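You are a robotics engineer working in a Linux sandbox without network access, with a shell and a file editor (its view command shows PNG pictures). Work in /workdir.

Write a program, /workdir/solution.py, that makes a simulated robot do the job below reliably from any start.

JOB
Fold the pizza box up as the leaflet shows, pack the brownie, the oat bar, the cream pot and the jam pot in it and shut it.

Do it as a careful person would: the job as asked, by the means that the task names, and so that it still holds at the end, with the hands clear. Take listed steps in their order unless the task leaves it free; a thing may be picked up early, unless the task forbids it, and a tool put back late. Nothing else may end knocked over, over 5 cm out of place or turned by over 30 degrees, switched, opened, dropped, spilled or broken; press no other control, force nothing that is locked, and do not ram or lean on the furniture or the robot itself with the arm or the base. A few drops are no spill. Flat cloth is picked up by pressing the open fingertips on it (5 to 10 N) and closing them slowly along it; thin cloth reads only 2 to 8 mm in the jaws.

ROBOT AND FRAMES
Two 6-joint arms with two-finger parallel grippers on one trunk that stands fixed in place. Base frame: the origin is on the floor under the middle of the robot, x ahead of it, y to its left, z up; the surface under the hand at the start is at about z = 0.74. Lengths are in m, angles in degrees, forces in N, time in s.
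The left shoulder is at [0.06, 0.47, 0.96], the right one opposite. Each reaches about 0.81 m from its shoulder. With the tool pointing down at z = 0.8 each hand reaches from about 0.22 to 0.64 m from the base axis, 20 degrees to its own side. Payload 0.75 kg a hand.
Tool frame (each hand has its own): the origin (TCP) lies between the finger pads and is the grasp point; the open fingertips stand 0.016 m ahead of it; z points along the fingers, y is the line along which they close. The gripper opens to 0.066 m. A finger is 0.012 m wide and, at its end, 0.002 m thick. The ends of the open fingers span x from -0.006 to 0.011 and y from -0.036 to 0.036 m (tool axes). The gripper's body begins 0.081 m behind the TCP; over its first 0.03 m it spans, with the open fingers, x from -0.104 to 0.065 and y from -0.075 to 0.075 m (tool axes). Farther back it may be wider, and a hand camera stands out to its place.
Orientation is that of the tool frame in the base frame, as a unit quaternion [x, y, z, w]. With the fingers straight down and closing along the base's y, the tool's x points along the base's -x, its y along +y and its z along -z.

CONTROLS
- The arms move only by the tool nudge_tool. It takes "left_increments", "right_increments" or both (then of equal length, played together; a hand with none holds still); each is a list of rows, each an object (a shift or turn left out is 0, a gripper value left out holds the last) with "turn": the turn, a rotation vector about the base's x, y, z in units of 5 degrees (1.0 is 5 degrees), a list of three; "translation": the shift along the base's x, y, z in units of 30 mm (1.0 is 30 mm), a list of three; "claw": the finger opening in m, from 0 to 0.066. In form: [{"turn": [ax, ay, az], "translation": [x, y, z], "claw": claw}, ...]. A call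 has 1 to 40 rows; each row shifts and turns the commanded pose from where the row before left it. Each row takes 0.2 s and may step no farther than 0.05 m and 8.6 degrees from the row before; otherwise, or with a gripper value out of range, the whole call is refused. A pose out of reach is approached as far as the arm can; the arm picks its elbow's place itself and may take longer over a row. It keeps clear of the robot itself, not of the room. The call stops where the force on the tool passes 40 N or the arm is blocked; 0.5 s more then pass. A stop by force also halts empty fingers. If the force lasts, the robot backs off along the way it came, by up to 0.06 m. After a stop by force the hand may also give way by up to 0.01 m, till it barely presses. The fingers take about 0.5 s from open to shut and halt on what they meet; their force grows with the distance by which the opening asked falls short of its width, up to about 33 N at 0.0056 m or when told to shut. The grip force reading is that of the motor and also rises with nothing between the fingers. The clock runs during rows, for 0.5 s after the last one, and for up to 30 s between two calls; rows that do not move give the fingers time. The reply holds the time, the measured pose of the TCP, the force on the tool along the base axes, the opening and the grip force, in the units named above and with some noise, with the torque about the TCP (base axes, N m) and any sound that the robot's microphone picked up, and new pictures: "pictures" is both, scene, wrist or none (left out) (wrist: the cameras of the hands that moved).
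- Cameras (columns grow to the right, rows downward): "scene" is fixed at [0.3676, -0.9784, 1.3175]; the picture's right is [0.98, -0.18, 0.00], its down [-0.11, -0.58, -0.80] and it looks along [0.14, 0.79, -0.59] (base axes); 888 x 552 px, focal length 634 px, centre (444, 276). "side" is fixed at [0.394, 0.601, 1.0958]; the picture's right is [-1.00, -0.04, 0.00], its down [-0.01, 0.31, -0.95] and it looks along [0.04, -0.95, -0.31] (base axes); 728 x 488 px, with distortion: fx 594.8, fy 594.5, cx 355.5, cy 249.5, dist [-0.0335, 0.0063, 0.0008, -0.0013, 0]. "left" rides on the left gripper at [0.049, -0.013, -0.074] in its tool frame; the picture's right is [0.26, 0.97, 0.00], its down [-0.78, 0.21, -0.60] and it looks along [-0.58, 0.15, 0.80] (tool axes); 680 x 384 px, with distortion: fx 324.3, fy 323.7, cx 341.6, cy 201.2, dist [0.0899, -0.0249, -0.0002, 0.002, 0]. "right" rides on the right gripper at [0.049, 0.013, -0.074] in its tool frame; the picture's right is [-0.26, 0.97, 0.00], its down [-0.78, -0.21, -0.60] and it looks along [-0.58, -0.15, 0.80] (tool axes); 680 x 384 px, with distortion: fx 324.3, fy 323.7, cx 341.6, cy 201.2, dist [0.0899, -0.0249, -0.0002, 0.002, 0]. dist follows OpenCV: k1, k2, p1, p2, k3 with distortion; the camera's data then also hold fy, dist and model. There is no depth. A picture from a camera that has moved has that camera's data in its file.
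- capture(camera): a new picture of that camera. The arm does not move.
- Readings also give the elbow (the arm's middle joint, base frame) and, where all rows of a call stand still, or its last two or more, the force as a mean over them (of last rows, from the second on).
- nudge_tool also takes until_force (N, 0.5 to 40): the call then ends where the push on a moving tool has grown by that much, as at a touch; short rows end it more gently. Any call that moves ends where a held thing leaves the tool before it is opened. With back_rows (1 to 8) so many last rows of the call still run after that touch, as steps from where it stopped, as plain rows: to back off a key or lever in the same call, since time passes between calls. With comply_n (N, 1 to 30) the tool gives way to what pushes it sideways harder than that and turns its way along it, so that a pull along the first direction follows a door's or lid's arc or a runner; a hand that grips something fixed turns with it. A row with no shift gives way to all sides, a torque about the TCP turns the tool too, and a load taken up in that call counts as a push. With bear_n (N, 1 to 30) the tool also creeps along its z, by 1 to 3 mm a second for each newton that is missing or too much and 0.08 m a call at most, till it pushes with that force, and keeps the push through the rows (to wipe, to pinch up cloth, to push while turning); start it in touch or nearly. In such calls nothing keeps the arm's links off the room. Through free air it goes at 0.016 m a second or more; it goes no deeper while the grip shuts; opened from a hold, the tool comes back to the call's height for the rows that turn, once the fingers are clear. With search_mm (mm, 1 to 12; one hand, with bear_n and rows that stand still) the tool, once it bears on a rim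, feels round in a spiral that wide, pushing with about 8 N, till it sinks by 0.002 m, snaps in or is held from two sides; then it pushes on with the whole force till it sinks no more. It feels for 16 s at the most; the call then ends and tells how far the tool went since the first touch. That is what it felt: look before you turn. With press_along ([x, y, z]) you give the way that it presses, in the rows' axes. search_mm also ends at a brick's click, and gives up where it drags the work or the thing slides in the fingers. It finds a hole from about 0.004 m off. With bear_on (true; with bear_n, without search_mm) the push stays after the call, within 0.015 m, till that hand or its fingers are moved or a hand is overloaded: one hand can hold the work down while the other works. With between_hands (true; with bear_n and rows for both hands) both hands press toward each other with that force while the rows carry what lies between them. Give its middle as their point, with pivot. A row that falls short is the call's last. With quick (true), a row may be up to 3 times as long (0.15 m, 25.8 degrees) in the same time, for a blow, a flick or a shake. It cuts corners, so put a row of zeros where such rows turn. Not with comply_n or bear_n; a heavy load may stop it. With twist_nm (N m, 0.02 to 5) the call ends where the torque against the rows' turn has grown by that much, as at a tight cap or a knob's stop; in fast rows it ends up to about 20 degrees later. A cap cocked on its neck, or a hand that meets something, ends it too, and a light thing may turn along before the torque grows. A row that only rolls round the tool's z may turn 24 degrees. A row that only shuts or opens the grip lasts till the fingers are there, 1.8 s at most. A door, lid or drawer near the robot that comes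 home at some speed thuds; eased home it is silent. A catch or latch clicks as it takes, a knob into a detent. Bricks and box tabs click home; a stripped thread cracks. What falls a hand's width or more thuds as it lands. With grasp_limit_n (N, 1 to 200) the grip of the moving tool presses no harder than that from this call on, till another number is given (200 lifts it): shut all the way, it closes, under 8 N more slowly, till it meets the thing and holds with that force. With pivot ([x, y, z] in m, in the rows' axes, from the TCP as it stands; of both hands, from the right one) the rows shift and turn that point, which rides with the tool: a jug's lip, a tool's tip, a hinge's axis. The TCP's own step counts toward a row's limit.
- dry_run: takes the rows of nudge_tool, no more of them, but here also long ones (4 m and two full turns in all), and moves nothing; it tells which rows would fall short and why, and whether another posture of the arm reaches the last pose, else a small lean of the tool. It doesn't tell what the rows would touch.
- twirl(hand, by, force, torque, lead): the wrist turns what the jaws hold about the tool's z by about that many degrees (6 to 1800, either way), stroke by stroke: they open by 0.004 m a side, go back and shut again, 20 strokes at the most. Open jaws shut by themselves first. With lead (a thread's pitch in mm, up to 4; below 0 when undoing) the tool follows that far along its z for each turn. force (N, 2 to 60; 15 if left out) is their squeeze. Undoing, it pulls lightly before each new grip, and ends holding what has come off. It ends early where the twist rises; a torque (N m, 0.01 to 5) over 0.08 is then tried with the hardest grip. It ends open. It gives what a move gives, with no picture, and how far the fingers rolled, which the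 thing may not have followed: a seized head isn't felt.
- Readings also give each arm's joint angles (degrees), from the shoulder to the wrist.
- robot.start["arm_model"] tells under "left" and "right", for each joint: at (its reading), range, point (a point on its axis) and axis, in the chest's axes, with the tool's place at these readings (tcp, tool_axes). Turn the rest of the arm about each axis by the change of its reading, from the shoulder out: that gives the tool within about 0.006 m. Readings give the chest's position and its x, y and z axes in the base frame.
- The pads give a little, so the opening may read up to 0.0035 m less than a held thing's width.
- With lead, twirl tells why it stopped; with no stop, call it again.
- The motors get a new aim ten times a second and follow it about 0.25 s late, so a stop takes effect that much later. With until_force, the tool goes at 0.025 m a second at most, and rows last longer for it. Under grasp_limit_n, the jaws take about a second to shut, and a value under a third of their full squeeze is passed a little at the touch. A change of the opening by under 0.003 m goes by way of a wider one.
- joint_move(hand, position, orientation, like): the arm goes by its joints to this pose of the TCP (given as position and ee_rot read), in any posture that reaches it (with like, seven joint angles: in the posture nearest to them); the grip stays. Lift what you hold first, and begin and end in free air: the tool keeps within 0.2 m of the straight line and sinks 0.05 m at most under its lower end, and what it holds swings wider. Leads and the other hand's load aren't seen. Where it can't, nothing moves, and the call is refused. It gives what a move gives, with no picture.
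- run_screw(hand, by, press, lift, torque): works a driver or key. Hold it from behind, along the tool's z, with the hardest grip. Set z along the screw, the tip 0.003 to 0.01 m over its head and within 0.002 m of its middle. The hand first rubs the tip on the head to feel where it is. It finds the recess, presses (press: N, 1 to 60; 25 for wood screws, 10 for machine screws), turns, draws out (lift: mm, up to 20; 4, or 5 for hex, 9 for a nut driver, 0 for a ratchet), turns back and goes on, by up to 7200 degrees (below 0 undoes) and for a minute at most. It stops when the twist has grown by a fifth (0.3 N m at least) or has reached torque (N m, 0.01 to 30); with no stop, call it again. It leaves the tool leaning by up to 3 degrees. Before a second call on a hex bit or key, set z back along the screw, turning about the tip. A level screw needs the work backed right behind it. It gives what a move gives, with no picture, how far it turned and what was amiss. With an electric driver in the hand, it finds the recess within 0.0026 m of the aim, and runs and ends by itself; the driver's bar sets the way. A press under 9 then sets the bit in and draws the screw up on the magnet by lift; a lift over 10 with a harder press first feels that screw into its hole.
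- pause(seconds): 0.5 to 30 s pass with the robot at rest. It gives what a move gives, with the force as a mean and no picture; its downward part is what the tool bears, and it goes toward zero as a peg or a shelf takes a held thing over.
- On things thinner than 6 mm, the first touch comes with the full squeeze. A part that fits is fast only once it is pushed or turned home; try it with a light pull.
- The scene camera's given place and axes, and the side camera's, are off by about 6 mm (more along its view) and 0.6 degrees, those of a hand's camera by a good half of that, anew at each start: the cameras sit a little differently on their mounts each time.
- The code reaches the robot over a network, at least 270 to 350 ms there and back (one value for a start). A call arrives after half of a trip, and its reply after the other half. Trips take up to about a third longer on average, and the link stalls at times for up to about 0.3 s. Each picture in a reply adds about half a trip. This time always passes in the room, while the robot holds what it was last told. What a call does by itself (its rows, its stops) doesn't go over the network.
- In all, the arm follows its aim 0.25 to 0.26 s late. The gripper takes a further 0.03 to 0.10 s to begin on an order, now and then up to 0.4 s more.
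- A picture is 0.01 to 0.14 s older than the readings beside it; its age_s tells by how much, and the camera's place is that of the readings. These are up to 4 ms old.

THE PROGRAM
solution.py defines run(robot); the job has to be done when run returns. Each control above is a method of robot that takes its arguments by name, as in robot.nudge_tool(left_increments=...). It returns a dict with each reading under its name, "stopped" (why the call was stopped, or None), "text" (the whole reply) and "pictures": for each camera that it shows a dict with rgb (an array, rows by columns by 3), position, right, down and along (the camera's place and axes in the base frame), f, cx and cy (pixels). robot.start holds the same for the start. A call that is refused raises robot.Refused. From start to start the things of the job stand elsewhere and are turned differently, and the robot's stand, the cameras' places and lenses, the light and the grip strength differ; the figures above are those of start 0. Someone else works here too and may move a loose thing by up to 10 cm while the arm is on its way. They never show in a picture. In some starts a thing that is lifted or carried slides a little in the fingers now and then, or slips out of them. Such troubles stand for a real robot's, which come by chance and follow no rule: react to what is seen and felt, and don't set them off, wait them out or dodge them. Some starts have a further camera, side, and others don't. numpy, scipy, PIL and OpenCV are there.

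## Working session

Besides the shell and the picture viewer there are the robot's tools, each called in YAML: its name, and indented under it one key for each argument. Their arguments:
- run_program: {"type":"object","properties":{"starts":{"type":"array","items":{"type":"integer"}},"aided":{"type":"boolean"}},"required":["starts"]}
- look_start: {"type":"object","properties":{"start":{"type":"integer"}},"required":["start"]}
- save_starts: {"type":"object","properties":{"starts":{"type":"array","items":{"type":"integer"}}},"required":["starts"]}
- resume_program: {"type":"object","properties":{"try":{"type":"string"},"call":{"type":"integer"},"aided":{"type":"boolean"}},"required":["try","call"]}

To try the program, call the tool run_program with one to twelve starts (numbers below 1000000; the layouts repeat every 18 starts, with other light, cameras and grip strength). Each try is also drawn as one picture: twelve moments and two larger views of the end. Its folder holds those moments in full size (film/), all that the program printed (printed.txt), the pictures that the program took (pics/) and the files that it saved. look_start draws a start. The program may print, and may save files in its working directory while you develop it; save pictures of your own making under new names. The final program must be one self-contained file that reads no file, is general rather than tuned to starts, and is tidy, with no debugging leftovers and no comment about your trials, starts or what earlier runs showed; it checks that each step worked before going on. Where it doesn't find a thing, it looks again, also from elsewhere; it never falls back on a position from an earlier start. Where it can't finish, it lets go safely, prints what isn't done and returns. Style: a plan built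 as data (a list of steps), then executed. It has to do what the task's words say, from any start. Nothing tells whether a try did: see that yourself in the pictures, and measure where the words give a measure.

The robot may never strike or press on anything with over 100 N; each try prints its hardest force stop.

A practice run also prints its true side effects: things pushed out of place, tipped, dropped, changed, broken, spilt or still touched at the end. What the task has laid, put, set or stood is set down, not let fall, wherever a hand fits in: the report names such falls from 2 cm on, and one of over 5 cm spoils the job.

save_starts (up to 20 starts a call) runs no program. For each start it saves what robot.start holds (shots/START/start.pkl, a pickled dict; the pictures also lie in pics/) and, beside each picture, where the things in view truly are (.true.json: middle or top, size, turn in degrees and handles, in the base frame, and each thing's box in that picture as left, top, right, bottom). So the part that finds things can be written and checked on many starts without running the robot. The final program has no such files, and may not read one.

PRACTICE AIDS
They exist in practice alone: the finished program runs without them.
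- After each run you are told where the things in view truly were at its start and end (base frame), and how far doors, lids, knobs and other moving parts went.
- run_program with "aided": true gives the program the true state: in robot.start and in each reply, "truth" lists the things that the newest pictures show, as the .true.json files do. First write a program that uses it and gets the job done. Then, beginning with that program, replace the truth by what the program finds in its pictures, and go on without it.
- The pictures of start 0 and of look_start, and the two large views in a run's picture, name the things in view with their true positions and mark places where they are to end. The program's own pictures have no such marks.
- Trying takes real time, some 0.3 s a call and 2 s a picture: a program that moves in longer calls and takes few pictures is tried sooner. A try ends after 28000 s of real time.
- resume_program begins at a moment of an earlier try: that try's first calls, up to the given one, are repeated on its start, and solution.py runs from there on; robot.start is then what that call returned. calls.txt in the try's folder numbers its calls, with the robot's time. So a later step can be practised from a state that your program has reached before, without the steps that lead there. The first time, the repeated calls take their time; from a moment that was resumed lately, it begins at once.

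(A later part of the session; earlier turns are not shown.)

```bash
cd /workdir/dev; cat src/m0_geom.py src/m1_card.py
```

```text
"""Fold a pizza box blank, pack four snacks in it and shut it.

Lengths are in mm and angles in degrees. The box frame lies on the table under the middle of
the box's floor: x toward its right side, y toward its lid, z up.
"""
import cv2
import numpy as np
from scipy.ndimage import map_coordinates
from scipy.spatial.transform import Rotation

X, Y, Z = np.eye(3)
TIP = np.array([3.2, 0, 16])
OPEN = 66.0


class Trouble(Exception):
    """A step could not be finished."""


def vec(*values):
    return np.array(values, float)


def unit(v):
    return v / np.linalg.norm(v, axis=-1, keepdims=True)


def polar(angle):
    return vec(np.cos(np.radians(angle)), np.sin(np.radians(angle)))


def ramp(value, low, high):
    return np.clip((value - low) / (high - low), 0, 1)


def turn(axis, angle):
    return cv2.Rodrigues(np.radians(angle) * np.asarray(axis, float))[0]


def rotvec(R):
    return Rotation.from_matrix(R).as_rotvec(degrees=True)


def wrap(angle):
    return (angle + 180) % 360 - 180


class Pose:
    """A rigid placement; pose @ pose chains two, pose(points) carries points."""

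    def __init__(self, p=(0, 0, 0), R=np.eye(3)):
        self.p, self.R = np.array(p, float), R

    def __matmul__(self, other):
        return Pose(self(other.p), self.R @ other.R)

    def __call__(self, points):
        return np.asarray(points, float) @ self.R.T + self.p

    def __add__(self, shift):
        return Pose(self.p + shift, self.R)

    def inv(self):
        return Pose(-self.p @ self.R, self.R.T)

    def toward(self, other, share):
        return Pose(self.p + share * (other.p - self.p), turn(rotvec(other.R @ self.R.T), share) @ self.R)


def swing(point, axis, angle):
    """The turn about a line."""
    R = turn(axis, angle)
    return Pose(point - R @ point, R)


class Chain:
    """An arm's six joints, from the shoulder to the middle between the fingertips."""
    JOINTS = [0, 1, 3, 4, 5, 6]

    def __init__(self, model, chest):
        self.zero = np.array(model['at'])[self.JOINTS]
        self.range = np.array(model['range'])[self.JOINTS]
        self.points = chest(1000 * np.array(model['point'])[self.JOINTS])
        self.axes = unit(np.array(model['axis'])[self.JOINTS]) @ chest.R.T
        tool = Pose(1000 * np.array(model['tcp']), Rotation.from_matrix(np.array(model['tool_axes']).T).as_matrix())
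        self.tool = chest @ tool @ Pose(TIP)

    def forward(self, q):
        """The fingertips' pose and each joint's axis and point."""
        R, p, axes, points = np.eye(3), np.zeros(3), np.empty((6, 3)), np.empty((6, 3))
        for i in range(6):
            axes[i], points[i] = R @ self.axes[i], R @ self.points[i] + p
            R = R @ turn(self.axes[i], q[i] - self.zero[i])
            p = points[i] - R @ self.points[i]
        return Pose(p, R) @ self.tool, axes, points

    def inverse(self, pose, q):
        """The joint angles near q for a pose, and how far they miss it."""
        for _ in range(40):
            now, axes, points = self.forward(q)
            miss = np.r_[pose.p - now.p, 200 * np.radians(rotvec(pose.R @ now.R.T))]
            if np.linalg.norm(miss) < 0.02:
                break
            J = np.vstack([np.cross(axes, now.p - points).T, 200 * axes.T])
            step = np.degrees(J.T @ np.linalg.solve(J @ J.T + 10 * np.eye(6), miss))
            q = np.clip(q + step * min(1, 20 / np.abs(step).max()), *self.range.T)
        return q, np.linalg.norm(miss)

    def weight(self, q):
        """Roughly the torque that the arm's own weight puts on each joint, in N m."""
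        pose, axes, points = self.forward(q)
        masses = [(0.9, pose(vec(15, 0, -136)), 6), (0.7, (points[2] + points[4]) / 2, 3), (1.2, (points[1] + points[2]) / 2, 2)]
        return sum(-0.00981 * kg * np.cross(axes, at - points)[:, 2] * (np.arange(6) < n) for kg, at, n in masses)


CARD = 3.0


class Panel:
    """A convex piece of the blank, as it lies flat, with the crease that joins it to its parent."""

    def __init__(self, parent, crease, out, outline):
        self.parent, self.out = parent, vec(*out, 0)
        self.crease, self.axis = vec(*crease, CARD / 2), np.cross(self.out, Z)
        self.outline = np.array(outline, float)
        along = np.roll(self.outline, -1, 0) - self.outline
        normals = unit(along[:, ::-1] * [1, -1])
        self.normals = normals * np.sign((self.outline[0] - self.outline.mean(0)) @ normals[0])
        self.planes = np.vstack([Z, -Z, np.c_[self.normals, np.zeros(len(normals))]])
        self.limits = np.r_[CARD, 0, (self.normals * self.outline).sum(1)]

    def covers(self, points):
        return (points[:, :2] @ self.normals.T <= self.limits[2:]).all(1)


def strip(y0, half0, y1, half1, x=0):
    return [(x - half0, y0), (x + half0, y0), (x + half1, y1), (x - half1, y1)]


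def blank():
    panels = {
        'floor': Panel(None, (0, 0), (0, 1), strip(-91.5, 86.5, 91.5, 86.5)),
        'front wall': Panel('floor', (0, -91.5), (0, -1), strip(-91.5, 88, -134.6, 88)),
        'wall top': Panel('front wall', (0, -134.6), (0, -1), strip(-134.6, 83.5, -141.6, 83.5)),
        'inner wall': Panel('wall top', (0, -141.6), (0, -1), strip(-141.6, 83.5, -182.3, 81.2)),
        'back wall': Panel('floor', (0, 91.5), (0, 1), strip(91.5, 87, 135.2, 87)),
        'lid': Panel('back wall', (0, 135.2), (0, 1), strip(135.2, 82.7, 308, 82.7)),
        'lid flap': Panel('lid', (0, 308.6), (0, 1), strip(308, 77.3, 342, 66))}
    for side, s in (('right', 1), ('left', -1)):
        for name, parent, crease, out, outline in [
                ('side', 'floor', (86.5, 0), (1, 0), [(86.5, -88), (129.8, -88), (129.8, 88), (86.5, 88)]),
                ('front ear', side + ' side', (0, -88), (0, -1), [(90, -88), (90, -143.8), (118, -143.8), (128, -123), (128, -88)]),
                ('back ear', side + ' side', (0, 88), (0, 1), [(90, 88), (90, 138.2), (118, 138.2), (128, 118), (128, 88)]),
                ('lid wing', 'lid', (81.5, 0), (1, 0), [(82.7, 139.5), (94.5, 144.4), (106.8, 159), (117.3, 178.6), (117.3, 287), (82.7, 301.2)]),
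                ('tab', 'inner wall', (0, -182), (0, -1), strip(-182.3, 16.5, -185.2, 15, 48))]:
            panels[f'{side} {name}'] = Panel(parent, np.multiply(crease, [s, 1]), np.multiply(out, [s, 1]), np.multiply(outline, [s, 1]))
    return panels


PANELS = blank()
NAMES = list(PANELS)
SLOTS = [Panel(None, (0, 0), (0, 1), strip(-86.8, 18, -82.4, 18, x)) for x in (-47.8, 47.8)]


def folded(angles):
    """Each panel's pose in the box frame."""
    poses = {'floor': Pose()}
    for name, panel in list(PANELS.items())[1:]:
        poses[name] = poses[panel.parent] @ swing(panel.crease, panel.axis, angles[name])
    return poses


def hangs_on(name, ancestor):
    return name is not None and (name == ancestor or hangs_on(PANELS[name].parent, ancestor))


def rim_points(panel, spacing):
    points, normals = [], []
    for a, b, normal in zip(panel.outline, np.roll(panel.outline, -1, 0), panel.normals):
        length = np.linalg.norm(b - a)
        if length > 8:
            for share in np.linspace(2.5 / length, 1 - 2.5 / length, max(2, round(length / spacing))):
                points.append([*(a + share * (b - a)), CARD])
                normals.append([*normal, 0])
    return np.reshape(points, (-1, 3)), np.reshape(normals, (-1, 3))


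def joined(points, normals):
    """Whether the blank goes on beyond these points of a panel's rim."""
    return np.any([panel.covers(points + 0.5 * normals) for panel in PANELS.values()], 0)


def card_edges():
    """Points on the cut edges of both faces and on the creases' outside, in the flat blank: panel, place and direction."""
    parts = []
    for name, panel in [*PANELS.items(), *(('floor', slot) for slot in SLOTS)]:
        points, normals = rim_points(panel, 5)
        slot = panel in SLOTS
        for face, keep in ((points, slot | ~joined(points, normals)), (points - CARD * Z, np.full(len(points), not slot))):
            parts.append((np.full(keep.sum(), NAMES.index(name)), face[keep], np.cross(Z, normals[keep])))
    return [np.concatenate(column) for column in zip(*parts)]


EDGE_PANEL, EDGE_POINT, EDGE_ALONG = card_edges()
WHITE = {name: np.r_[True, True, joined((panel.outline + np.roll(panel.outline, -1, 0)) / 2, panel.normals)] for name, panel in PANELS.items()}
OWNERS = np.array([[hangs_on(name, ancestor) for ancestor in NAMES] for name in NAMES])


def cast(poses, origin, rays):
    """For rays in the box frame: how bright a face they first meet (1 white, less in shade, 0 none), and how far away."""
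    depth, white = np.full(len(rays), np.inf), np.zeros(len(rays))
    for name, panel in PANELS.items():
        start, ways = poses[name].inv()(origin), rays @ poses[name].R
        rate = ways @ panel.planes.T + 1e-12
        reach = (panel.limits - panel.planes @ start) / rate
        entries = np.where(rate < 0, reach, -np.inf)
        enter = entries.max(1)
        hit = (enter > 0) & (enter < np.where(rate > 0, reach, np.inf).min(1)) & (enter < depth)
        faces = WHITE[name] * np.where(panel.planes @ poses[name].R[2] > 0.5, 1, 0.3)
        face = np.r_[1, faces[1:]][entries[hit].argmax(1)]
        if name == 'floor':
            face *= ~np.any([slot.covers(start + enter[hit, None] * ways[hit]) for slot in SLOTS], 0)
        depth[hit], white[hit] = enter[hit], face
    return white, depth
```

```bash
cd /workdir/dev; cat src/m2_sight.py
```

```text
class Picture:
    """A camera's picture, with the lens and the place that the robot reports for it."""

    def __init__(self, camera, data, joints=None, opening=OPEN):
        self.camera, self.rgb, self.joints, self.opening = camera, np.asarray(data['rgb']), joints, opening
        self.focal = vec(data['f'], data.get('fy', data['f']))
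        self.centre = vec(data['cx'], data['cy'])
        self.dist = np.array(data.get('dist', np.zeros(5)), float)
        axes = Rotation.from_matrix(np.array([data['right'], data['down'], data['along']]).T).as_matrix()
        self.reported = Pose(1000 * np.array(data['position']), axes)
        self.size = vec(*self.rgb.shape[1::-1])
        light, red, yellow = cv2.split(against_wood(self.rgb))
        self.wood = ramp(cv2.GaussianBlur(red + yellow, (0, 0), 1), -0.22, -0.08) * ramp(light, -1.1, -0.7)
        self.blue = cv2.GaussianBlur(self.rgb[:, :, 2].astype(np.float32), (0, 0), 0.7)
        self.bright = np.percentile(self.blue, 97)
        self.glow = cv2.dilate(np.max(self.rgb, 2), np.ones((7, 7)))
        self.clear = np.ones(self.blue.shape, np.uint8)
        self.gaps = None

    def project(self, points):
        """Pixels of points given in the camera's axes."""
        xy = np.clip(points[..., :2] / np.maximum(points[..., 2:], 1), -1.5, 1.5)
        k1, k2, p1, p2, k3 = self.dist
        r = (xy * xy).sum(-1, keepdims=True)
        skew = 2 * xy * (xy @ [p2, p1])[..., None] + r * [p2, p1]
        return (xy * (1 + r * (k1 + r * (k2 + r * k3))) + skew) * self.focal + self.centre

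    def rays(self, pixels):
        xy = (pixels - self.centre) / self.focal
        for _ in range(5):
            rays = np.concatenate([xy, np.ones_like(xy[..., :1])], -1)
            xy = xy + (pixels - self.project(rays * 10)) / self.focal
        return unit(np.concatenate([xy, np.ones_like(xy[..., :1])], -1))

    def at(self, pixels):
        """The rows and columns of these pixels."""
        u, v = np.moveaxis(np.clip(pixels + 0.5, 0, self.size - 1).astype(int), -1, 0)
        return v, u

    def shows(self, pixels):
        return ((pixels > 5) & (pixels < self.size - 6)).all(-1) & (self.clear[self.at(pixels)] > 0)

    def lit(self, pixels):
        """Whether there is anything bright near these pixels."""
        return self.glow[self.at(pixels)] > 0.3 * self.bright

    def gap(self, pixels, normals, most):
        """How far each pixel is from a white-to-dark edge that faces the way of its normal, as a share of most;
        more where its white side lies on bare wood."""
        if self.gaps is None:
            level = np.log(self.blue * (1 - 0.3 * self.wood) + 0.08 * self.bright)
            gx, gy = (cv2.Sobel(level, cv2.CV_32F, *d) / 8 for d in ((1, 0), (0, 1)))
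            ridge = cv2.Canny((gx * 2000).astype(np.int16), (gy * 2000).astype(np.int16), 130, 200, L2gradient=True) > 0
            ridge &= (cv2.dilate(self.blue, np.ones((5, 5))) > 0.42 * self.bright) & (self.clear > 0)
            facing = np.degrees(np.arctan2(-gy, -gx))
            self.gaps = np.array([cv2.distanceTransform(np.uint8(~(ridge & (np.abs(wrap(facing - 22.5 * k)) < 28))), cv2.DIST_L2, 3) for k in range(16)])
        k = np.round(np.degrees(np.arctan2(normals[..., 1], normals[..., 0])) / 22.5).astype(int) % 16
        bare = 0.7 * self.wood[self.at(pixels - 0.7 * most * normals)]
        return np.where(self.shows(pixels), np.minimum(self.gaps[(k, *self.at(pixels))] / most, 1) + bare, 0.7)

    def edges(self, pixels, normals, reach, level=None):
        """The offset along each normal to a white-to-dark edge; whether there is one; whether the spot is lit."""
        steps = np.arange(-reach - 2, reach + 2.1, 0.5)
        line = pixels[:, None] + steps[None, :, None] * normals[:, None]
        value = map_coordinates(self.blue if level is None else level, [line[..., 1], line[..., 0]], order=1, mode='nearest')
        before, after = value[:, :-8], value[:, 8:]
        slope = value[:, 3:-5] - value[:, 5:-3]
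        good = (np.minimum(after, value[:, 6:-2]) < 0.72 * before) & (before > 0.35 * self.bright)
        k = (slope * good * (1 - 0.3 * np.abs(steps[4:-4]) / reach)).argmax(1)
        rows = np.arange(len(k))
        found = good[rows, k] & (k > 0) & (k < slope.shape[1] - 1)
        k = np.clip(k, 1, slope.shape[1] - 2)
        a, b, c = (slope[rows, k + i] for i in (-1, 0, 1))
        offset = steps[k + 4] + 0.5 * np.clip(0.5 * (a - c) / np.minimum(a - 2 * b + c, -1e-6), -1, 1)
        return offset, found, value.max(1) > 0.35 * self.bright


def against_wood(rgb):
    """How much lighter, redder and yellower than the table each pixel is, in logarithms."""
    red, green, blue = np.moveaxis(np.log(cv2.GaussianBlur(np.float32(rgb), (0, 0), 0.6) + 4), -1, 0)
    shades = np.dstack([red, red - green, green - blue])
    wood = (np.abs(shades - [4.9, 0.3, 0.39]) < [0.7, 0.12, 0.13]).all(-1)
    return shades - np.float32(np.median(shades[wood], 0) if wood.sum() > 500 else [4.9, 0.3, 0.39])


def finger_edges():
    """Points on the outline of the open fingertips as a hand's camera sees them, in the fingertips' frame."""
    points, dark, along = [], [], []
    for s in (1, -1):
        high, low = vec(4.8, 32.7 * s, 0), vec(-4.8, 32.7 * s, 0)
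        for a, b, inward in [(high, low, -Z), (low, low + vec(-4, s, -12), X), (high + vec(0.3, 1.2 * s, 0), high + vec(2.4, 7.5 * s, -12), -X)]:
            for share in np.linspace(0.2, 0.8, 6):
                points.append(a + share * (b - a))
                along.append(unit(b - a))
                dark.append(inward)
    return np.array(points), np.array(along), np.array(dark)


FINGER_POINT, FINGER_ALONG, FINGER_DARK = finger_edges()
FINGER_HULL = np.array([(6.8, 31, 2), (-6.5, 31, 2), (6.8, 36, 2), (18, 35, -62), (-28, 35, -62), (14, 74, -62), (-28, 74, -62)])


class Sight:
    """What the pictures tell, as one Kalman filter: the box's place and fold angles, and the errors of the
    arms' readings and of the cameras' mounts. Each picture's card edges are matched with a model of the blank."""

    def __init__(self, chains):
        self.chains, self.index, spread = chains, {}, []
        parts = [('box', [150, 150, 2, 30]), ('folds', [0.01] * len(NAMES)), ('scene', [8] * 3 + [0.7] * 3), ('shake', [0.3] * 3 + [0.08] * 3)]
        for hand in chains:
            parts += [(hand, [3, 3, 5, 0.3, 0.3, 0.3]), (hand + ' foot', [4, 4, 4]),
                      (hand + ' joints', [0.8, 1, 1, 2, 2, 3.5]), (hand + ' sag', [0.001, 0.05, 0.05, 0.3, 0.3, 0.001])]
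        for name, sigmas in parts:
            self.index[name] = np.arange(len(spread), len(spread) + len(sigmas))
            spread += sigmas
        self.x, self.P = np.zeros(len(spread)), np.diag(np.square(spread))
        self.x[self.index['box']] = 430, -220, 740, 180
        for hand in chains:
            self.x[self.index[hand + ' sag']] = 0, 0.08, 0, -0.25, -0.35, 0

    def __getitem__(self, name):
        return self.x[self.index[name]]

    def fold_index(self, name):
        return self.index['folds'][NAMES.index(name)]

    @property
    def box(self):
        return Pose(self['box'][:3], turn(Z, self['box'][3]))

    @property
    def angles(self):
        return dict(zip(NAMES, self['folds']))

    def bend(self, hand, q):
        """How far the true joint angles lie from their readings."""
        return self[hand + ' joints'] + self[hand + ' sag'] * self.chains[hand].weight(q)

    def hand(self, hand, q):
        """Where the fingertips truly are at these joint readings."""
        return self.chains[hand].forward(q + self.bend(hand, q))[0] + self[hand + ' foot']

    def doubt(self, shift=0.0, spin=0.0, folds=None):
        """Allow for the box having moved, and for creases having changed by about so much: {panel: (angle, spread)}."""
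        i = self.index['box']
        self.P[i, i] += np.square([shift, shift, 0, spin])
        for name, (angle, spread) in (folds or {}).items():
            i = self.fold_index(name)
            self.P[i, :] = self.P[:, i] = 0
            self.x[i], self.P[i, i] = angle, spread ** 2

    def mount(self, picture):
        """A hand camera's pose in the fingertips' frame."""
        given = self.chains[picture.camera].forward(picture.joints)[0].inv() @ picture.reported
        return given @ Pose(self[picture.camera][:3], turn(self[picture.camera][3:], 1))

    def eye(self, picture):
        if picture.joints is None:
            pose = picture.reported @ Pose(self['scene'][:3], turn(self['scene'][3:], 1))
        else:
            pose = self.hand(picture.camera, picture.joints) @ self.mount(picture)
        return pose @ Pose(self['shake'][:3], turn(self['shake'][3:], 1))

    def mask_fingers(self, picture):
        if picture.joints is not None:
            for s in (1, -1):
                pixels = picture.project(self.mount(picture).inv()((FINGER_HULL + (picture.opening - OPEN) / 2 * Y) * [1, s, 1]))
                cv2.fillConvexPoly(picture.clear, cv2.convexHull(pixels.astype(np.int32)), 0)

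    def outline(self, picture, among=None):
        """The model's white-to-dark edges in a picture: their numbers, places in the box frame, pixels, normals and brightness."""
        poses, eye = folded(self.angles), self.box.inv() @ self.eye(picture)
        n = np.arange(len(EDGE_PANEL)) if among is None else np.flatnonzero(among[EDGE_PANEL])
        R, p = (np.array([getattr(poses[name], part) for name in NAMES])[EDGE_PANEL[n]] for part in 'Rp')
        points = np.einsum('nij,nj->ni', R, EDGE_POINT[n]) + p
        local = eye.inv()(points)
        pixels = picture.project(local)
        run = picture.project(eye.inv()(points + np.einsum('nij,nj->ni', R, EDGE_ALONG[n]))) - pixels
        keep = picture.shows(pixels) & (local[:, 2] > 20) & (np.linalg.norm(run, axis=1) > 0.25 * picture.focal[0] / local[:, 2])
        n, points, pixels, normals = n[keep], points[keep], pixels[keep], unit(run[keep])[:, ::-1] * [1, -1]
        probes = pixels[:, None] + vec(-1.7, -0.5, 0.5, 1.7)[:, None] * normals[:, None]
        bright, depth = (a.reshape(-1, 4) for a in cast(poses, eye.p, picture.rays(probes.reshape(-1, 2)) @ eye.R.T))
        white = bright > 0
        own = np.abs(depth[:, 1:3].min(1) - np.linalg.norm(points - eye.p, axis=1)) < 5
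        keep = own & (white[:, 0] == white[:, 1]) & (white[:, 1] != white[:, 2]) & (white[:, 2] == white[:, 3])
        return n[keep], points[keep], pixels[keep], (normals * np.where(white[:, :1], 1, -1))[keep], bright[keep].max(1)

    def slopes(self, picture, n, points):
        """How the pixels of these model points move with each entry of the state."""
        box, eye, poses = self.box, self.eye(picture), folded(self.angles)
        world, degree = box(points), np.radians(1)
        moves = np.zeros((len(points), len(self.x), 3))
        i = self.index['box']
        moves[:, i[:3]] = np.eye(3)
        moves[:, i[3]] = degree * np.cross(Z, world - box.p)
        for k, name in enumerate(NAMES[1:], 1):
            hinge = box @ poses[name]
            moves[:, self.fold_index(name)] = degree * OWNERS[EDGE_PANEL[n], k, None] * np.cross(hinge.R @ PANELS[name].axis, world - hinge(PANELS[name].crease))
        if picture.joints is not None:
            hand = picture.camera
            _, axes, joints = self.chains[hand].forward(picture.joints + self.bend(hand, picture.joints))
            moves[:, self.index[hand + ' foot']] = -np.eye(3)
            moves[:, self.index[hand + ' joints']] = -degree * np.cross(axes, world[:, None] - joints)
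            moves[:, self.index[hand + ' sag']] = moves[:, self.index[hand + ' joints']] * self.chains[hand].weight(picture.joints)[:, None]
        return self.lens_slopes(picture, eye.inv()(world), moves @ eye.R, (picture.camera, 'shake'))

    def lens_slopes(self, picture, local, moves, mounts):
        for name in mounts:
            moves[:, self.index[name][:3]] = -np.eye(3)
            moves[:, self.index[name][3:]] = -np.radians(1) * np.cross(np.eye(3), local[:, None])
        lens = np.stack([picture.project(local + 0.5 * d) - picture.project(local - 0.5 * d) for d in np.eye(3)], 1)
        return moves @ lens

    def correct(self, prior, slopes, offsets, weights):
        """One step of the iterated update; returns the covariance that goes with it."""
        info = np.linalg.inv(self.P) + slopes.T @ (weights[:, None] * slopes)
        self.x = prior + np.linalg.solve(info, slopes.T @ (weights * (offsets + slopes @ (self.x - prior))))
        return np.linalg.inv(info)

    def see_fingers(self, picture):
        """Place a hand's camera on its hand by where it shows the open fingertips."""
        prior, level = self.x.copy(), cv2.GaussianBlur(np.float32(picture.rgb.max(2)), (0, 0), 0.7)
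        for reach in (20, 12, 6, 3, 2):
            back = self.mount(picture).inv()
            pixels = picture.project(back(FINGER_POINT))
            normals = unit(picture.project(back(FINGER_POINT + FINGER_ALONG)) - pixels)[:, ::-1] * [1, -1]
            normals *= np.sign(((picture.project(back(FINGER_POINT + FINGER_DARK)) - pixels) * normals).sum(1))[:, None]
            offsets, found, _ = picture.edges(pixels, normals, reach, level)
            slopes = self.lens_slopes(picture, back(FINGER_POINT), np.zeros((len(pixels), len(self.x), 3)), (picture.camera,))
            after = self.correct(prior, np.einsum('ndk,nk->nd', slopes, normals), offsets, 0.3 * found / (1 + (3 * offsets / reach) ** 2))
        if found.mean() < 0.75 or np.median(np.abs(offsets)) > 0.8:
            self.x = prior
            return False
        self.P = after
        return True

    def search(self, pictures, prior, among):
        """Move the state to where the model's edges lie best on the pictures', within what is in doubt."""
        root, views = np.linalg.cholesky(self.P), []
        for picture in pictures:
            self.mask_fingers(picture)
            n, points, pixels, normals, _ = self.outline(picture, among)
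            if len(n) >= 12:
                some = np.linspace(0, len(n) - 1, min(len(n), 160)).astype(int)
                views.append((picture, pixels[some], normals[some], np.einsum('ndk,de->nke', self.slopes(picture, n[some], points[some]), root)))
        if not views:
            return
        slopes = np.concatenate([view[3] for view in views])
        _, strength, modes = np.linalg.svd(slopes.reshape(-1, len(root)) / np.sqrt(len(slopes)), full_matrices=False)
        modes, strength = modes[strength > 1], strength[strength > 1]
        if not len(modes):
            return
        here, random = modes @ np.linalg.solve(root, self.x - prior), np.random.default_rng(len(slopes))
        best = np.zeros((1, len(modes)))
        for spread in np.geomspace(1.3 * strength[0], 1, 7):
            trials = best[random.integers(len(best), size=900)] + random.normal(size=(900, len(modes))) * np.minimum(1, spread / strength)
            trials = np.vstack([best, trials])
            gaps = [picture.gap(pixels + np.einsum('nke,te->tnk', rates @ modes.T, trials), normals, 3 + 0.6 * spread) for picture, pixels, normals, rates in views]
            best = trials[np.argsort(np.hstack(gaps).mean(1) + 0.004 * ((trials + here) ** 2).sum(1))[:20]]
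        self.x = self.x + root @ modes.T @ best[0]

    def update(self, picture, among=None, least=0.5, others=()):
        """Take in a picture, with the help of others of the same moment. False, with nothing changed, if the model does not fit it."""
        i = self.index['shake']
        self.P[i, :] = self.P[:, i] = 0
        self.x[i], self.P[i, i] = 0, np.square([0.3] * 3 + [0.08] * 3)
        prior, self.shown = self.x.copy(), 0
        self.search([picture, *others], prior, among)
        for reach in (8, 5, 3, 2.5, 2.5):
            n, points, pixels, normals, bright = self.outline(picture, among)
            if len(n) < 12:
                self.x = prior
                return False
            offsets, found, lit = picture.edges(pixels, normals, reach)
            slopes = np.einsum('ndk,nk->nd', self.slopes(picture, n, points), normals)
            after = self.correct(prior, slopes, offsets, 0.2 * found / (1 + (3 * offsets / reach) ** 2))
        near = found & (np.abs(offsets) < 1.5)
        self.shown = bright @ lit
        bare = bright @ picture.wood[picture.at(pixels - 3 * normals)]
        self.match = bright @ near / max(self.shown, 1), near.sum(), bare / max(self.shown, 1)
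        if bright @ near < max(12, least * self.shown) or bare > 0.12 * self.shown + 3:
            self.x = prior
            return False
        self.P = after
        return True

    def find_box(self, picture, span, spin, among=None):
        """Look for the box, folded as it is, anywhere within span and spin of where it was thought to be."""
        _, points, pixels, normals, _ = self.outline(picture, among)
        some = np.linspace(0, len(points) - 1, 100).astype(int)
        back, origin, places = self.eye(picture).inv(), self['box'], []
        shifts = np.mgrid[-span:span + 1:10, -span:span + 1:10, 0:1].reshape(3, -1).T + origin[:3]
        for change in np.arange(-spin, spin + 1, 3):
            trial = picture.project(back(shifts[:, None] + points[some] @ turn(Z, origin[3] + change).T))
            cost = picture.gap(trial, normals[some] @ turn(Z, change)[:2, :2], 12).mean(1)
            places.append((cost.min(), *shifts[cost.argmin()], origin[3] + change))
        x, P, i = self.x, self.P, self.index['box'][[0, 1, 3]]
        for _, *place in sorted(places)[:4]:
            self.x, self.P = x.copy(), P.copy()
            self.x[self.index['box']] = place
            self.P[i, :] = self.P[:, i] = 0
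            self.P[i, i] = np.square([12, 12, 3])
            if self.update(picture, among):
                return True
        self.x, self.P = x, P
        return False

    def scan(self, pictures, name, low, high, among):
        """Try a crease at all angles in a range; keep the one that the pictures bear out best."""
        i, angles, scores = self.fold_index(name), np.arange(low, high + 1, 2.0), []
        for self.x[i] in angles:
            score = 0
            for picture in pictures:
                n, _, pixels, normals, _ = self.outline(picture, among)
                near = picture.joints is not None
                lit = picture.lit(pixels)
                score += (1 if near else 0.5) * (lit * (0.6 - picture.gap(pixels, normals, 7 if near else 3))).sum()
            scores.append(score)
        self.doubt(folds={name: (angles[np.argmax(scores)], 2.5)})
        self.scores = angles, np.array(scores)
        return max(scores)

    @staticmethod
    def moved(ranges):
        """For each panel, which of these creases move it."""
        return OWNERS[:, [name in ranges for name in NAMES]]

    def observe(self, pictures, ranges, shift):
        """Take in pictures after the box may have slid by about shift, and creases may have moved within ranges.
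        False if the first shows enough of the box's place and does not fit, or if the box has gone much farther."""
        names, moved = [name for name in NAMES if name in ranges], self.moved(ranges)
        self.doubt(shift, shift / 4, {name: (np.clip(self.angles[name], *ranges[name]), 0.01) for name in names})
        before = self.x.copy(), self.P.copy()
        found = [(self.update(picture, ~moved.any(1), 0.38 if names else 0.45, pictures[k + 1:]), self.shown > 60) for k, picture in enumerate(pictures)]
        gone = np.linalg.norm((self.x - before[0])[self.index['box'][:2]])
        if not any(fits for fits, _ in found) or found[0] == (False, True) or gone > 3 * shift + 4:
            self.x, self.P = before
            return False
        for k, name in enumerate(names):
            self.scan(pictures, name, *ranges[name], moved[:, k] & ~moved[:, k + 1:].any(1))
        return not names or any([self.update(picture, least=0.45) for picture in pictures])
```

```bash
cd /workdir/dev; cat src/m3_arm.py src/m4_job.py src/m8_plan.py
```

```text
FRICTION = vec(0.15, 0.75, 0.4, 0.1, 0.15, 0.15)
STIFFNESS = vec(2.2, 4.4, 4, 1.35, 2.5, 0.18)
# Rays of the right hand's camera in the tool's axes: its middle, and one that passes clear of the fingers.
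AHEAD, ABOVE_TIPS = vec(-0.58, -0.15, 0.8), vec(-0.33, -0.09, 0.94)


def down(azimuth):
    """Fingers straight down, with the camera's side toward this azimuth."""
    return turn(Z, azimuth) @ np.diag([1.0, -1, -1])


class Arm:
    """Moves one hand's fingertips to true poses in the base frame, allowing for the joints' errors, friction and give."""

    def __init__(self, job, name):
        self.job, self.name, self.chain = job, name, job.sight.chains[name]
        self.slack = np.zeros(6)
        self.claw = self.claw_sent = self.width
        self.anchor()

    def reading(self, name):
        return np.array(self.job.reply[f'{self.name}_{name}'])

    @property
    def q(self):
        tool = Pose(1000 * self.reading('position'), Rotation.from_quat(self.reading('ee_rot')).as_matrix())
        return self.chain.inverse(tool @ Pose(TIP), self.reading('joint angles')[Chain.JOINTS])[0]

    @property
    def pose(self):
        return self.job.sight.hand(self.name, self.q)

    @property
    def width(self):
        return 1000 * float(self.reading('gripper_width'))

    def anchor(self):
        """Reckon the next move from where the hand has come to rest."""
        self.q_goal, self.goal, self.load = self.q, self.pose, np.zeros(6)
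        self.aim = self.chain.forward(self.q_goal + FRICTION * self.slack)[0]

    def solve(self, pose, q=None):
        """The joint readings at which the fingertips have this pose, and how far they miss it."""
        sight, miss = self.job.sight, 0
        if q is None:
            way = pose.p - 200 * pose.R[:, 2] - self.chain.points[0]
            mirror = np.sign(self.chain.axes[0, 2])
            q = vec(mirror * np.degrees(np.arctan2(way[1], way[0])), 25, 80, 0, 70, 0)
            q[5] = mirror * rotvec(self.chain.forward(q)[0].R.T @ pose.R)[2]
        for _ in range(2):
            bend = sight.bend(self.name, q)
            q, miss = self.chain.inverse(pose + -sight[self.name + ' foot'], q + bend)
            q = q - bend
        return q, miss

    def reaches(self, pose):
        """Whether the pose is in easy reach."""
        q, miss = self.solve(pose)
        return miss < 1 and q[2] > 36

    def easier(self, path):
        """Which of two ways round, 1 or -1, the wrist takes a path with less strain."""
        return min((1, -1), key=lambda side: max(abs(q[5]) + 100 * miss for q, miss in map(self.solve, path(side))))

    def facing(self, target, R, distance, ray=AHEAD):
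        """A pose in reach from which the hand's camera has a point in view, along this ray."""
        pose = Pose(target - R @ ((distance * ray + vec(46, 13, -90)) * [1, 1 if self.name == 'right' else -1, 1]), R)
        for _ in range(15):
            if not self.reaches(pose):
                pose += 20 * unit((self.chain.points[0] - pose.p) * [1, 1, 0])
        return pose

    def rows_to(self, q, claw):
        """The rows that take the command on to these joint readings. Small changes of the opening are held back, since the jaws would open wide for them."""
        self.slack = np.clip(self.slack + (q - self.q_goal) / 0.12, -1, 1)
        if self.load[2] < -10:
            self.slack[1] = max(self.slack[1], 0.2)
        pose, axes, points = self.chain.forward(q)
        give = (np.cross(axes, pose.p - points) @ self.load[:3] + axes @ self.load[3:]) / 1000 / STIFFNESS
        aim = self.chain.forward(q + FRICTION * self.slack + give)[0]
        shift, spin = aim(-TIP) - self.aim(-TIP), rotvec(aim.R @ self.aim.R.T)
        count = int(max(np.linalg.norm(shift) / 49, np.linalg.norm(spin) / 8.5)) + 1
        self.q_goal, self.aim = q, aim
        row, claw = {'translation': (shift / count / 30).tolist(), 'turn': (spin / count / 5).tolist()}, float(np.clip(claw, 0, OPEN))
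        if abs(claw - self.claw_sent) > 3.05 or claw == OPEN:
            row['claw'], self.claw_sent = claw / 1000, claw
        return [row] * count

    def send(self, rows, free, **options):
        for first in range(0, len(rows), 40):
            reply = self.job.call('nudge_tool', **{self.name + '_increments': rows[first:first + 40]}, **options)
            if reply['stopped']:
                self.slack, self.claw_sent = np.zeros(6), self.width
                break
        if free or reply['stopped']:
            self.anchor()
        return reply

    def move(self, *path, claw=None, step=30, spin=7, free=True, push=None, wait=0, **options):
        """Go straight from pose to pose; claw may list one opening for each. push is the force and the torque
        (N mm, about the fingertips) to put on what the fingers touch; in touch it lasts till another is given."""
        rows, stops, start = [], [], self.load
        end = push if push is not None else np.zeros(6) if free else start
        for pose, self.claw in zip(path, np.broadcast_to(self.claw if claw is None else claw, len(path))):
            count = int(max(np.linalg.norm(pose.p - self.goal.p) / step, np.linalg.norm(rotvec(pose.R @ self.goal.R.T)) / spin)) + 1
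            stops += [(self.goal.toward(pose, i / count), self.claw) for i in range(1, count + 1)]
            self.goal = pose
        stops += stops[-1:] * wait
        for i, (pose, opening) in enumerate(stops, 1):
            q, miss = self.solve(pose, self.q_goal)
            if miss > 6:
                raise Trouble(f'the {self.name} hand cannot reach {pose.p.round()}')
            self.load = start + (end - start) * min(1, i / min(3, len(stops)))
            rows += self.rows_to(q, opening)
        return self.send(rows, free, **options)

    def travel(self, pose, claw=None, height=850):
        """Go to a pose by the joints, through free air, with the fingertips at that height or higher on the way."""
        self.claw = self.claw if claw is None else claw
        q, miss = self.solve(pose)
        if miss > 2:
            raise Trouble(f'the {self.name} hand cannot reach {pose.p.round()}')
        stops = [self.solve(self.goal + max(0, height - self.goal.p[2]) * Z, self.q_goal)[0], self.solve(pose + max(0, height - pose.p[2]) * Z, q)[0], q]
        rows, self.goal, self.load = [], pose, np.zeros(6)
        for stop in stops:
            start = self.q_goal
            count = int(np.max(np.abs(stop - start) / [5, 5, 5, 7, 7, 7.5]) + 0.9)
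            for i in range(1, count + 1):
                rows += self.rows_to(start + (stop - start) * i / count, self.claw)
        return self.send(rows or self.rows_to(q, self.claw), True)

    def park(self):
        """Get out of the other hand's way and out of the pictures."""
        pose = Pose([370, 520, 980], down(180)) if self.name == 'left' else Pose([330, -430, 1010], down(190))
        if np.linalg.norm(self.goal.p - pose.p) > 30:
            self.travel(pose, claw=OPEN, height=900 if self.name == 'left' else 1000)

    def settle(self, pose, within=1.2, tries=3, **options):
        """Correct what the soft joints have left of a move."""
        for _ in range(tries):
            now = self.pose
            if np.linalg.norm(now.p - pose.p) < within and np.linalg.norm(rotvec(now.R @ pose.R.T)) < 0.6 * within:
                break
            self.move(pose, wait=1, **options)


class Cell:
    """The robot, its arms and what it has seen."""

    def __init__(self, robot):
        self.robot, self.reply, self.clicks = robot, robot.start, 0
        chest = Pose(1000 * np.array(self.reply['chest position']), np.array(self.reply['chest axes']).T)
        self.sight = Sight({hand: Chain(self.reply['arm_model'][hand], chest) for hand in ('right', 'left')})
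        self.right, self.left = Arm(self, 'right'), Arm(self, 'left')

    def call(self, control, **arguments):
        reply = getattr(self.robot, control)(**arguments)
        self.reply = {**self.reply, **reply}
        self.clicks += str(reply.get('heard')).count('click')
        return reply

    def picture(self, camera):
        data = self.call('capture', camera=camera)['pictures'][camera]
        if camera == 'scene':
            return Picture(camera, data)
        arm = getattr(self, camera)
        return Picture(camera, data, arm.q, arm.width)


class Job(Cell):
    """The robot at work on the box."""

    def __init__(self, robot):
        super().__init__(robot)
        self.snacks, self.edge, self.station = snacks(), None, None

    def look(self, ranges=None, shift=6):
        """See where the box lies, and how the creases named stand within their ranges."""
        sight, ranges = self.sight, ranges or {}
        cameras = ['scene', 'right'] if sight.angles['back wall'] < 15 else ['right', 'scene'] if sight.angles['lid'] > 80 else ['right']
        for attempt in range(4):
            pictures = [self.picture(camera) for camera in cameras]
            if sight.observe(pictures, ranges, shift):
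                return
            if sight.find_box(pictures[0], 130, 36, ~sight.moved(ranges).any(1)) and sight.observe(pictures, ranges, 3):
                return
            self.overlook(*[(0, 0), (60, -30), (-40, 30), (0, 0)][attempt])
        raise Trouble('the box cannot be made out')

    def overlook(self, along=0, azimuth=0):
        """Bring the right hand's camera over the box, high enough to clear a lid that stands up."""
        box = self.sight.box
        self.right.travel(self.right.facing(box([0, along, 0]), box.R @ down(azimuth), 350, ABOVE_TIPS), claw=OPEN, height=1000 * (self.sight.angles['back wall'] > 15))

    def clear_way(self, arm):
        (self.left if arm is self.right else self.right).park()

    def look_down(self, ranges=None, shift=3):
        self.clear_way(self.right)
        self.overlook()
        self.look(ranges, shift)

    def hover(self, place, claw=OPEN):
        """Bring the right hand to a pose that goes with the box, and look; again if the box has been moved meanwhile."""
        for _ in range(3):
            pose = place()
            if np.linalg.norm(self.right.goal.p - pose.p) < 25 and np.linalg.norm(rotvec(self.right.goal.R @ pose.R.T)) < 8:
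                return
            self.right.travel(pose, claw=claw)
            self.look(shift=2)
        raise Trouble('the box does not stay in its place')


VIEWS = {'right': [((0, 40), 0, (0, 0), 280), ((0, -80), 70, (0, 20), 200), ((0, 200), -70, (20, 0), 210), ((0, 130), 20, (0, -35), 200)],
         'left': [((0, -60), -70, (0, 0), 360), ((0, -100), -120, (20, 0), 280), ((0, -100), -10, (25, 0), 260), ((0, -80), -60, (20, 15), 290)]}


def table_edge(sight, picture):
    """How far ahead the table's near edge lies: where its wood begins, to the right of the robot's middle."""
    xs, ys = np.meshgrid(np.arange(120, 420, 4), np.arange(-600, 100, 10))
    pixels = picture.project(sight.eye(picture).inv()(np.dstack([xs, ys, np.full(xs.shape, sight.box.p[2])])))
    u, v = np.moveaxis(np.clip(pixels, 0, picture.size - 1).astype(int), -1, 0)
    red, _, blue = np.moveaxis(cv2.blur(picture.rgb, (3, 3))[v, u].astype(float), -1, 0)
    wood = picture.shows(pixels) & (red > 1.45 * blue + 10) & (red > 0.3 * picture.bright)
    share = wood.mean(0)
    return xs[0, np.argmax(share > 0.35 * share.max())]


def card_share(job, picture, points):
    """At what share of these points, given in the box frame, a picture shows white card."""
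    job.sight.mask_fingers(picture)
    pixels = picture.project((job.sight.eye(picture).inv() @ job.sight.box)(points))
    u, v = pixels[picture.shows(pixels)].astype(int).T
    light, _, yellow = against_wood(picture.rgb)[v, u].T
    return np.mean((light > -0.7) & (yellow < -0.17)) if len(u) else 0


def survey(job):
    """Find the blank, and learn the right arm's errors from pictures of it taken in several postures."""
    sight, arm = job.sight, job.right
    job.left.park()
    for spot in ([330, -420, 1020], [300, -150, 1050], [350, -600, 1000]):
        arm.travel(Pose(spot, down(180)))
        scene = job.picture('scene')
        if sight.find_box(scene, 190, 54):
            break
    else:
        raise Trouble('the blank is not to be seen')
    job.edge = table_edge(sight, scene)
    calibrate(job, job.right)


def calibrate(job, arm):
    """Learn an arm's errors from pictures of the blank taken in several postures."""
    sight = job.sight
    for target, azimuth, lean, distance in VIEWS[arm.name]:
        arm.travel(arm.facing(sight.box([*target, 0]), sight.box.R @ turn([*lean, 0], 1) @ down(azimuth), distance))
        picture = job.picture(arm.name)
        sight.see_fingers(picture)
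        if not sight.update(picture):
            job.look(shift=20)


PLAN = [
    (survey,),
    (make_room,),
    (fold, 'right side', 85, 156),
    (set_station, 105, -275, 170),
    (fold, 'left side', 83, 156),
    (fold_ear, 'right front ear', 62, 125),
    (fold_ear, 'left front ear', 62, 125),
    (fold_ear, 'right back ear', 84, 152),
    (fold_ear, 'left back ear', 84, 152),
    (fold, 'wall top', 55, 113),
    (fold, 'front wall', 52, 93),
    (lock_front,),
    (set_station, 95, -350, 198),
    (fold, 'right lid wing', 85, 158),
    (fold, 'left lid wing', 85, 158),
    (fold, 'lid flap', 62, 118),
    (set_station, 75, -205, 187, 14),
    (hold_front,),
    (lift_lid,),
    (raise_lid,),
    (let_go,),
    (pack, 'brownie'),
    (pack, 'oat bar'),
    (pack, 'jam pot'),
    (pack, 'cream pot'),
    (check_packing,),
    (tuck_flap,),
    (press_lid,)]
```

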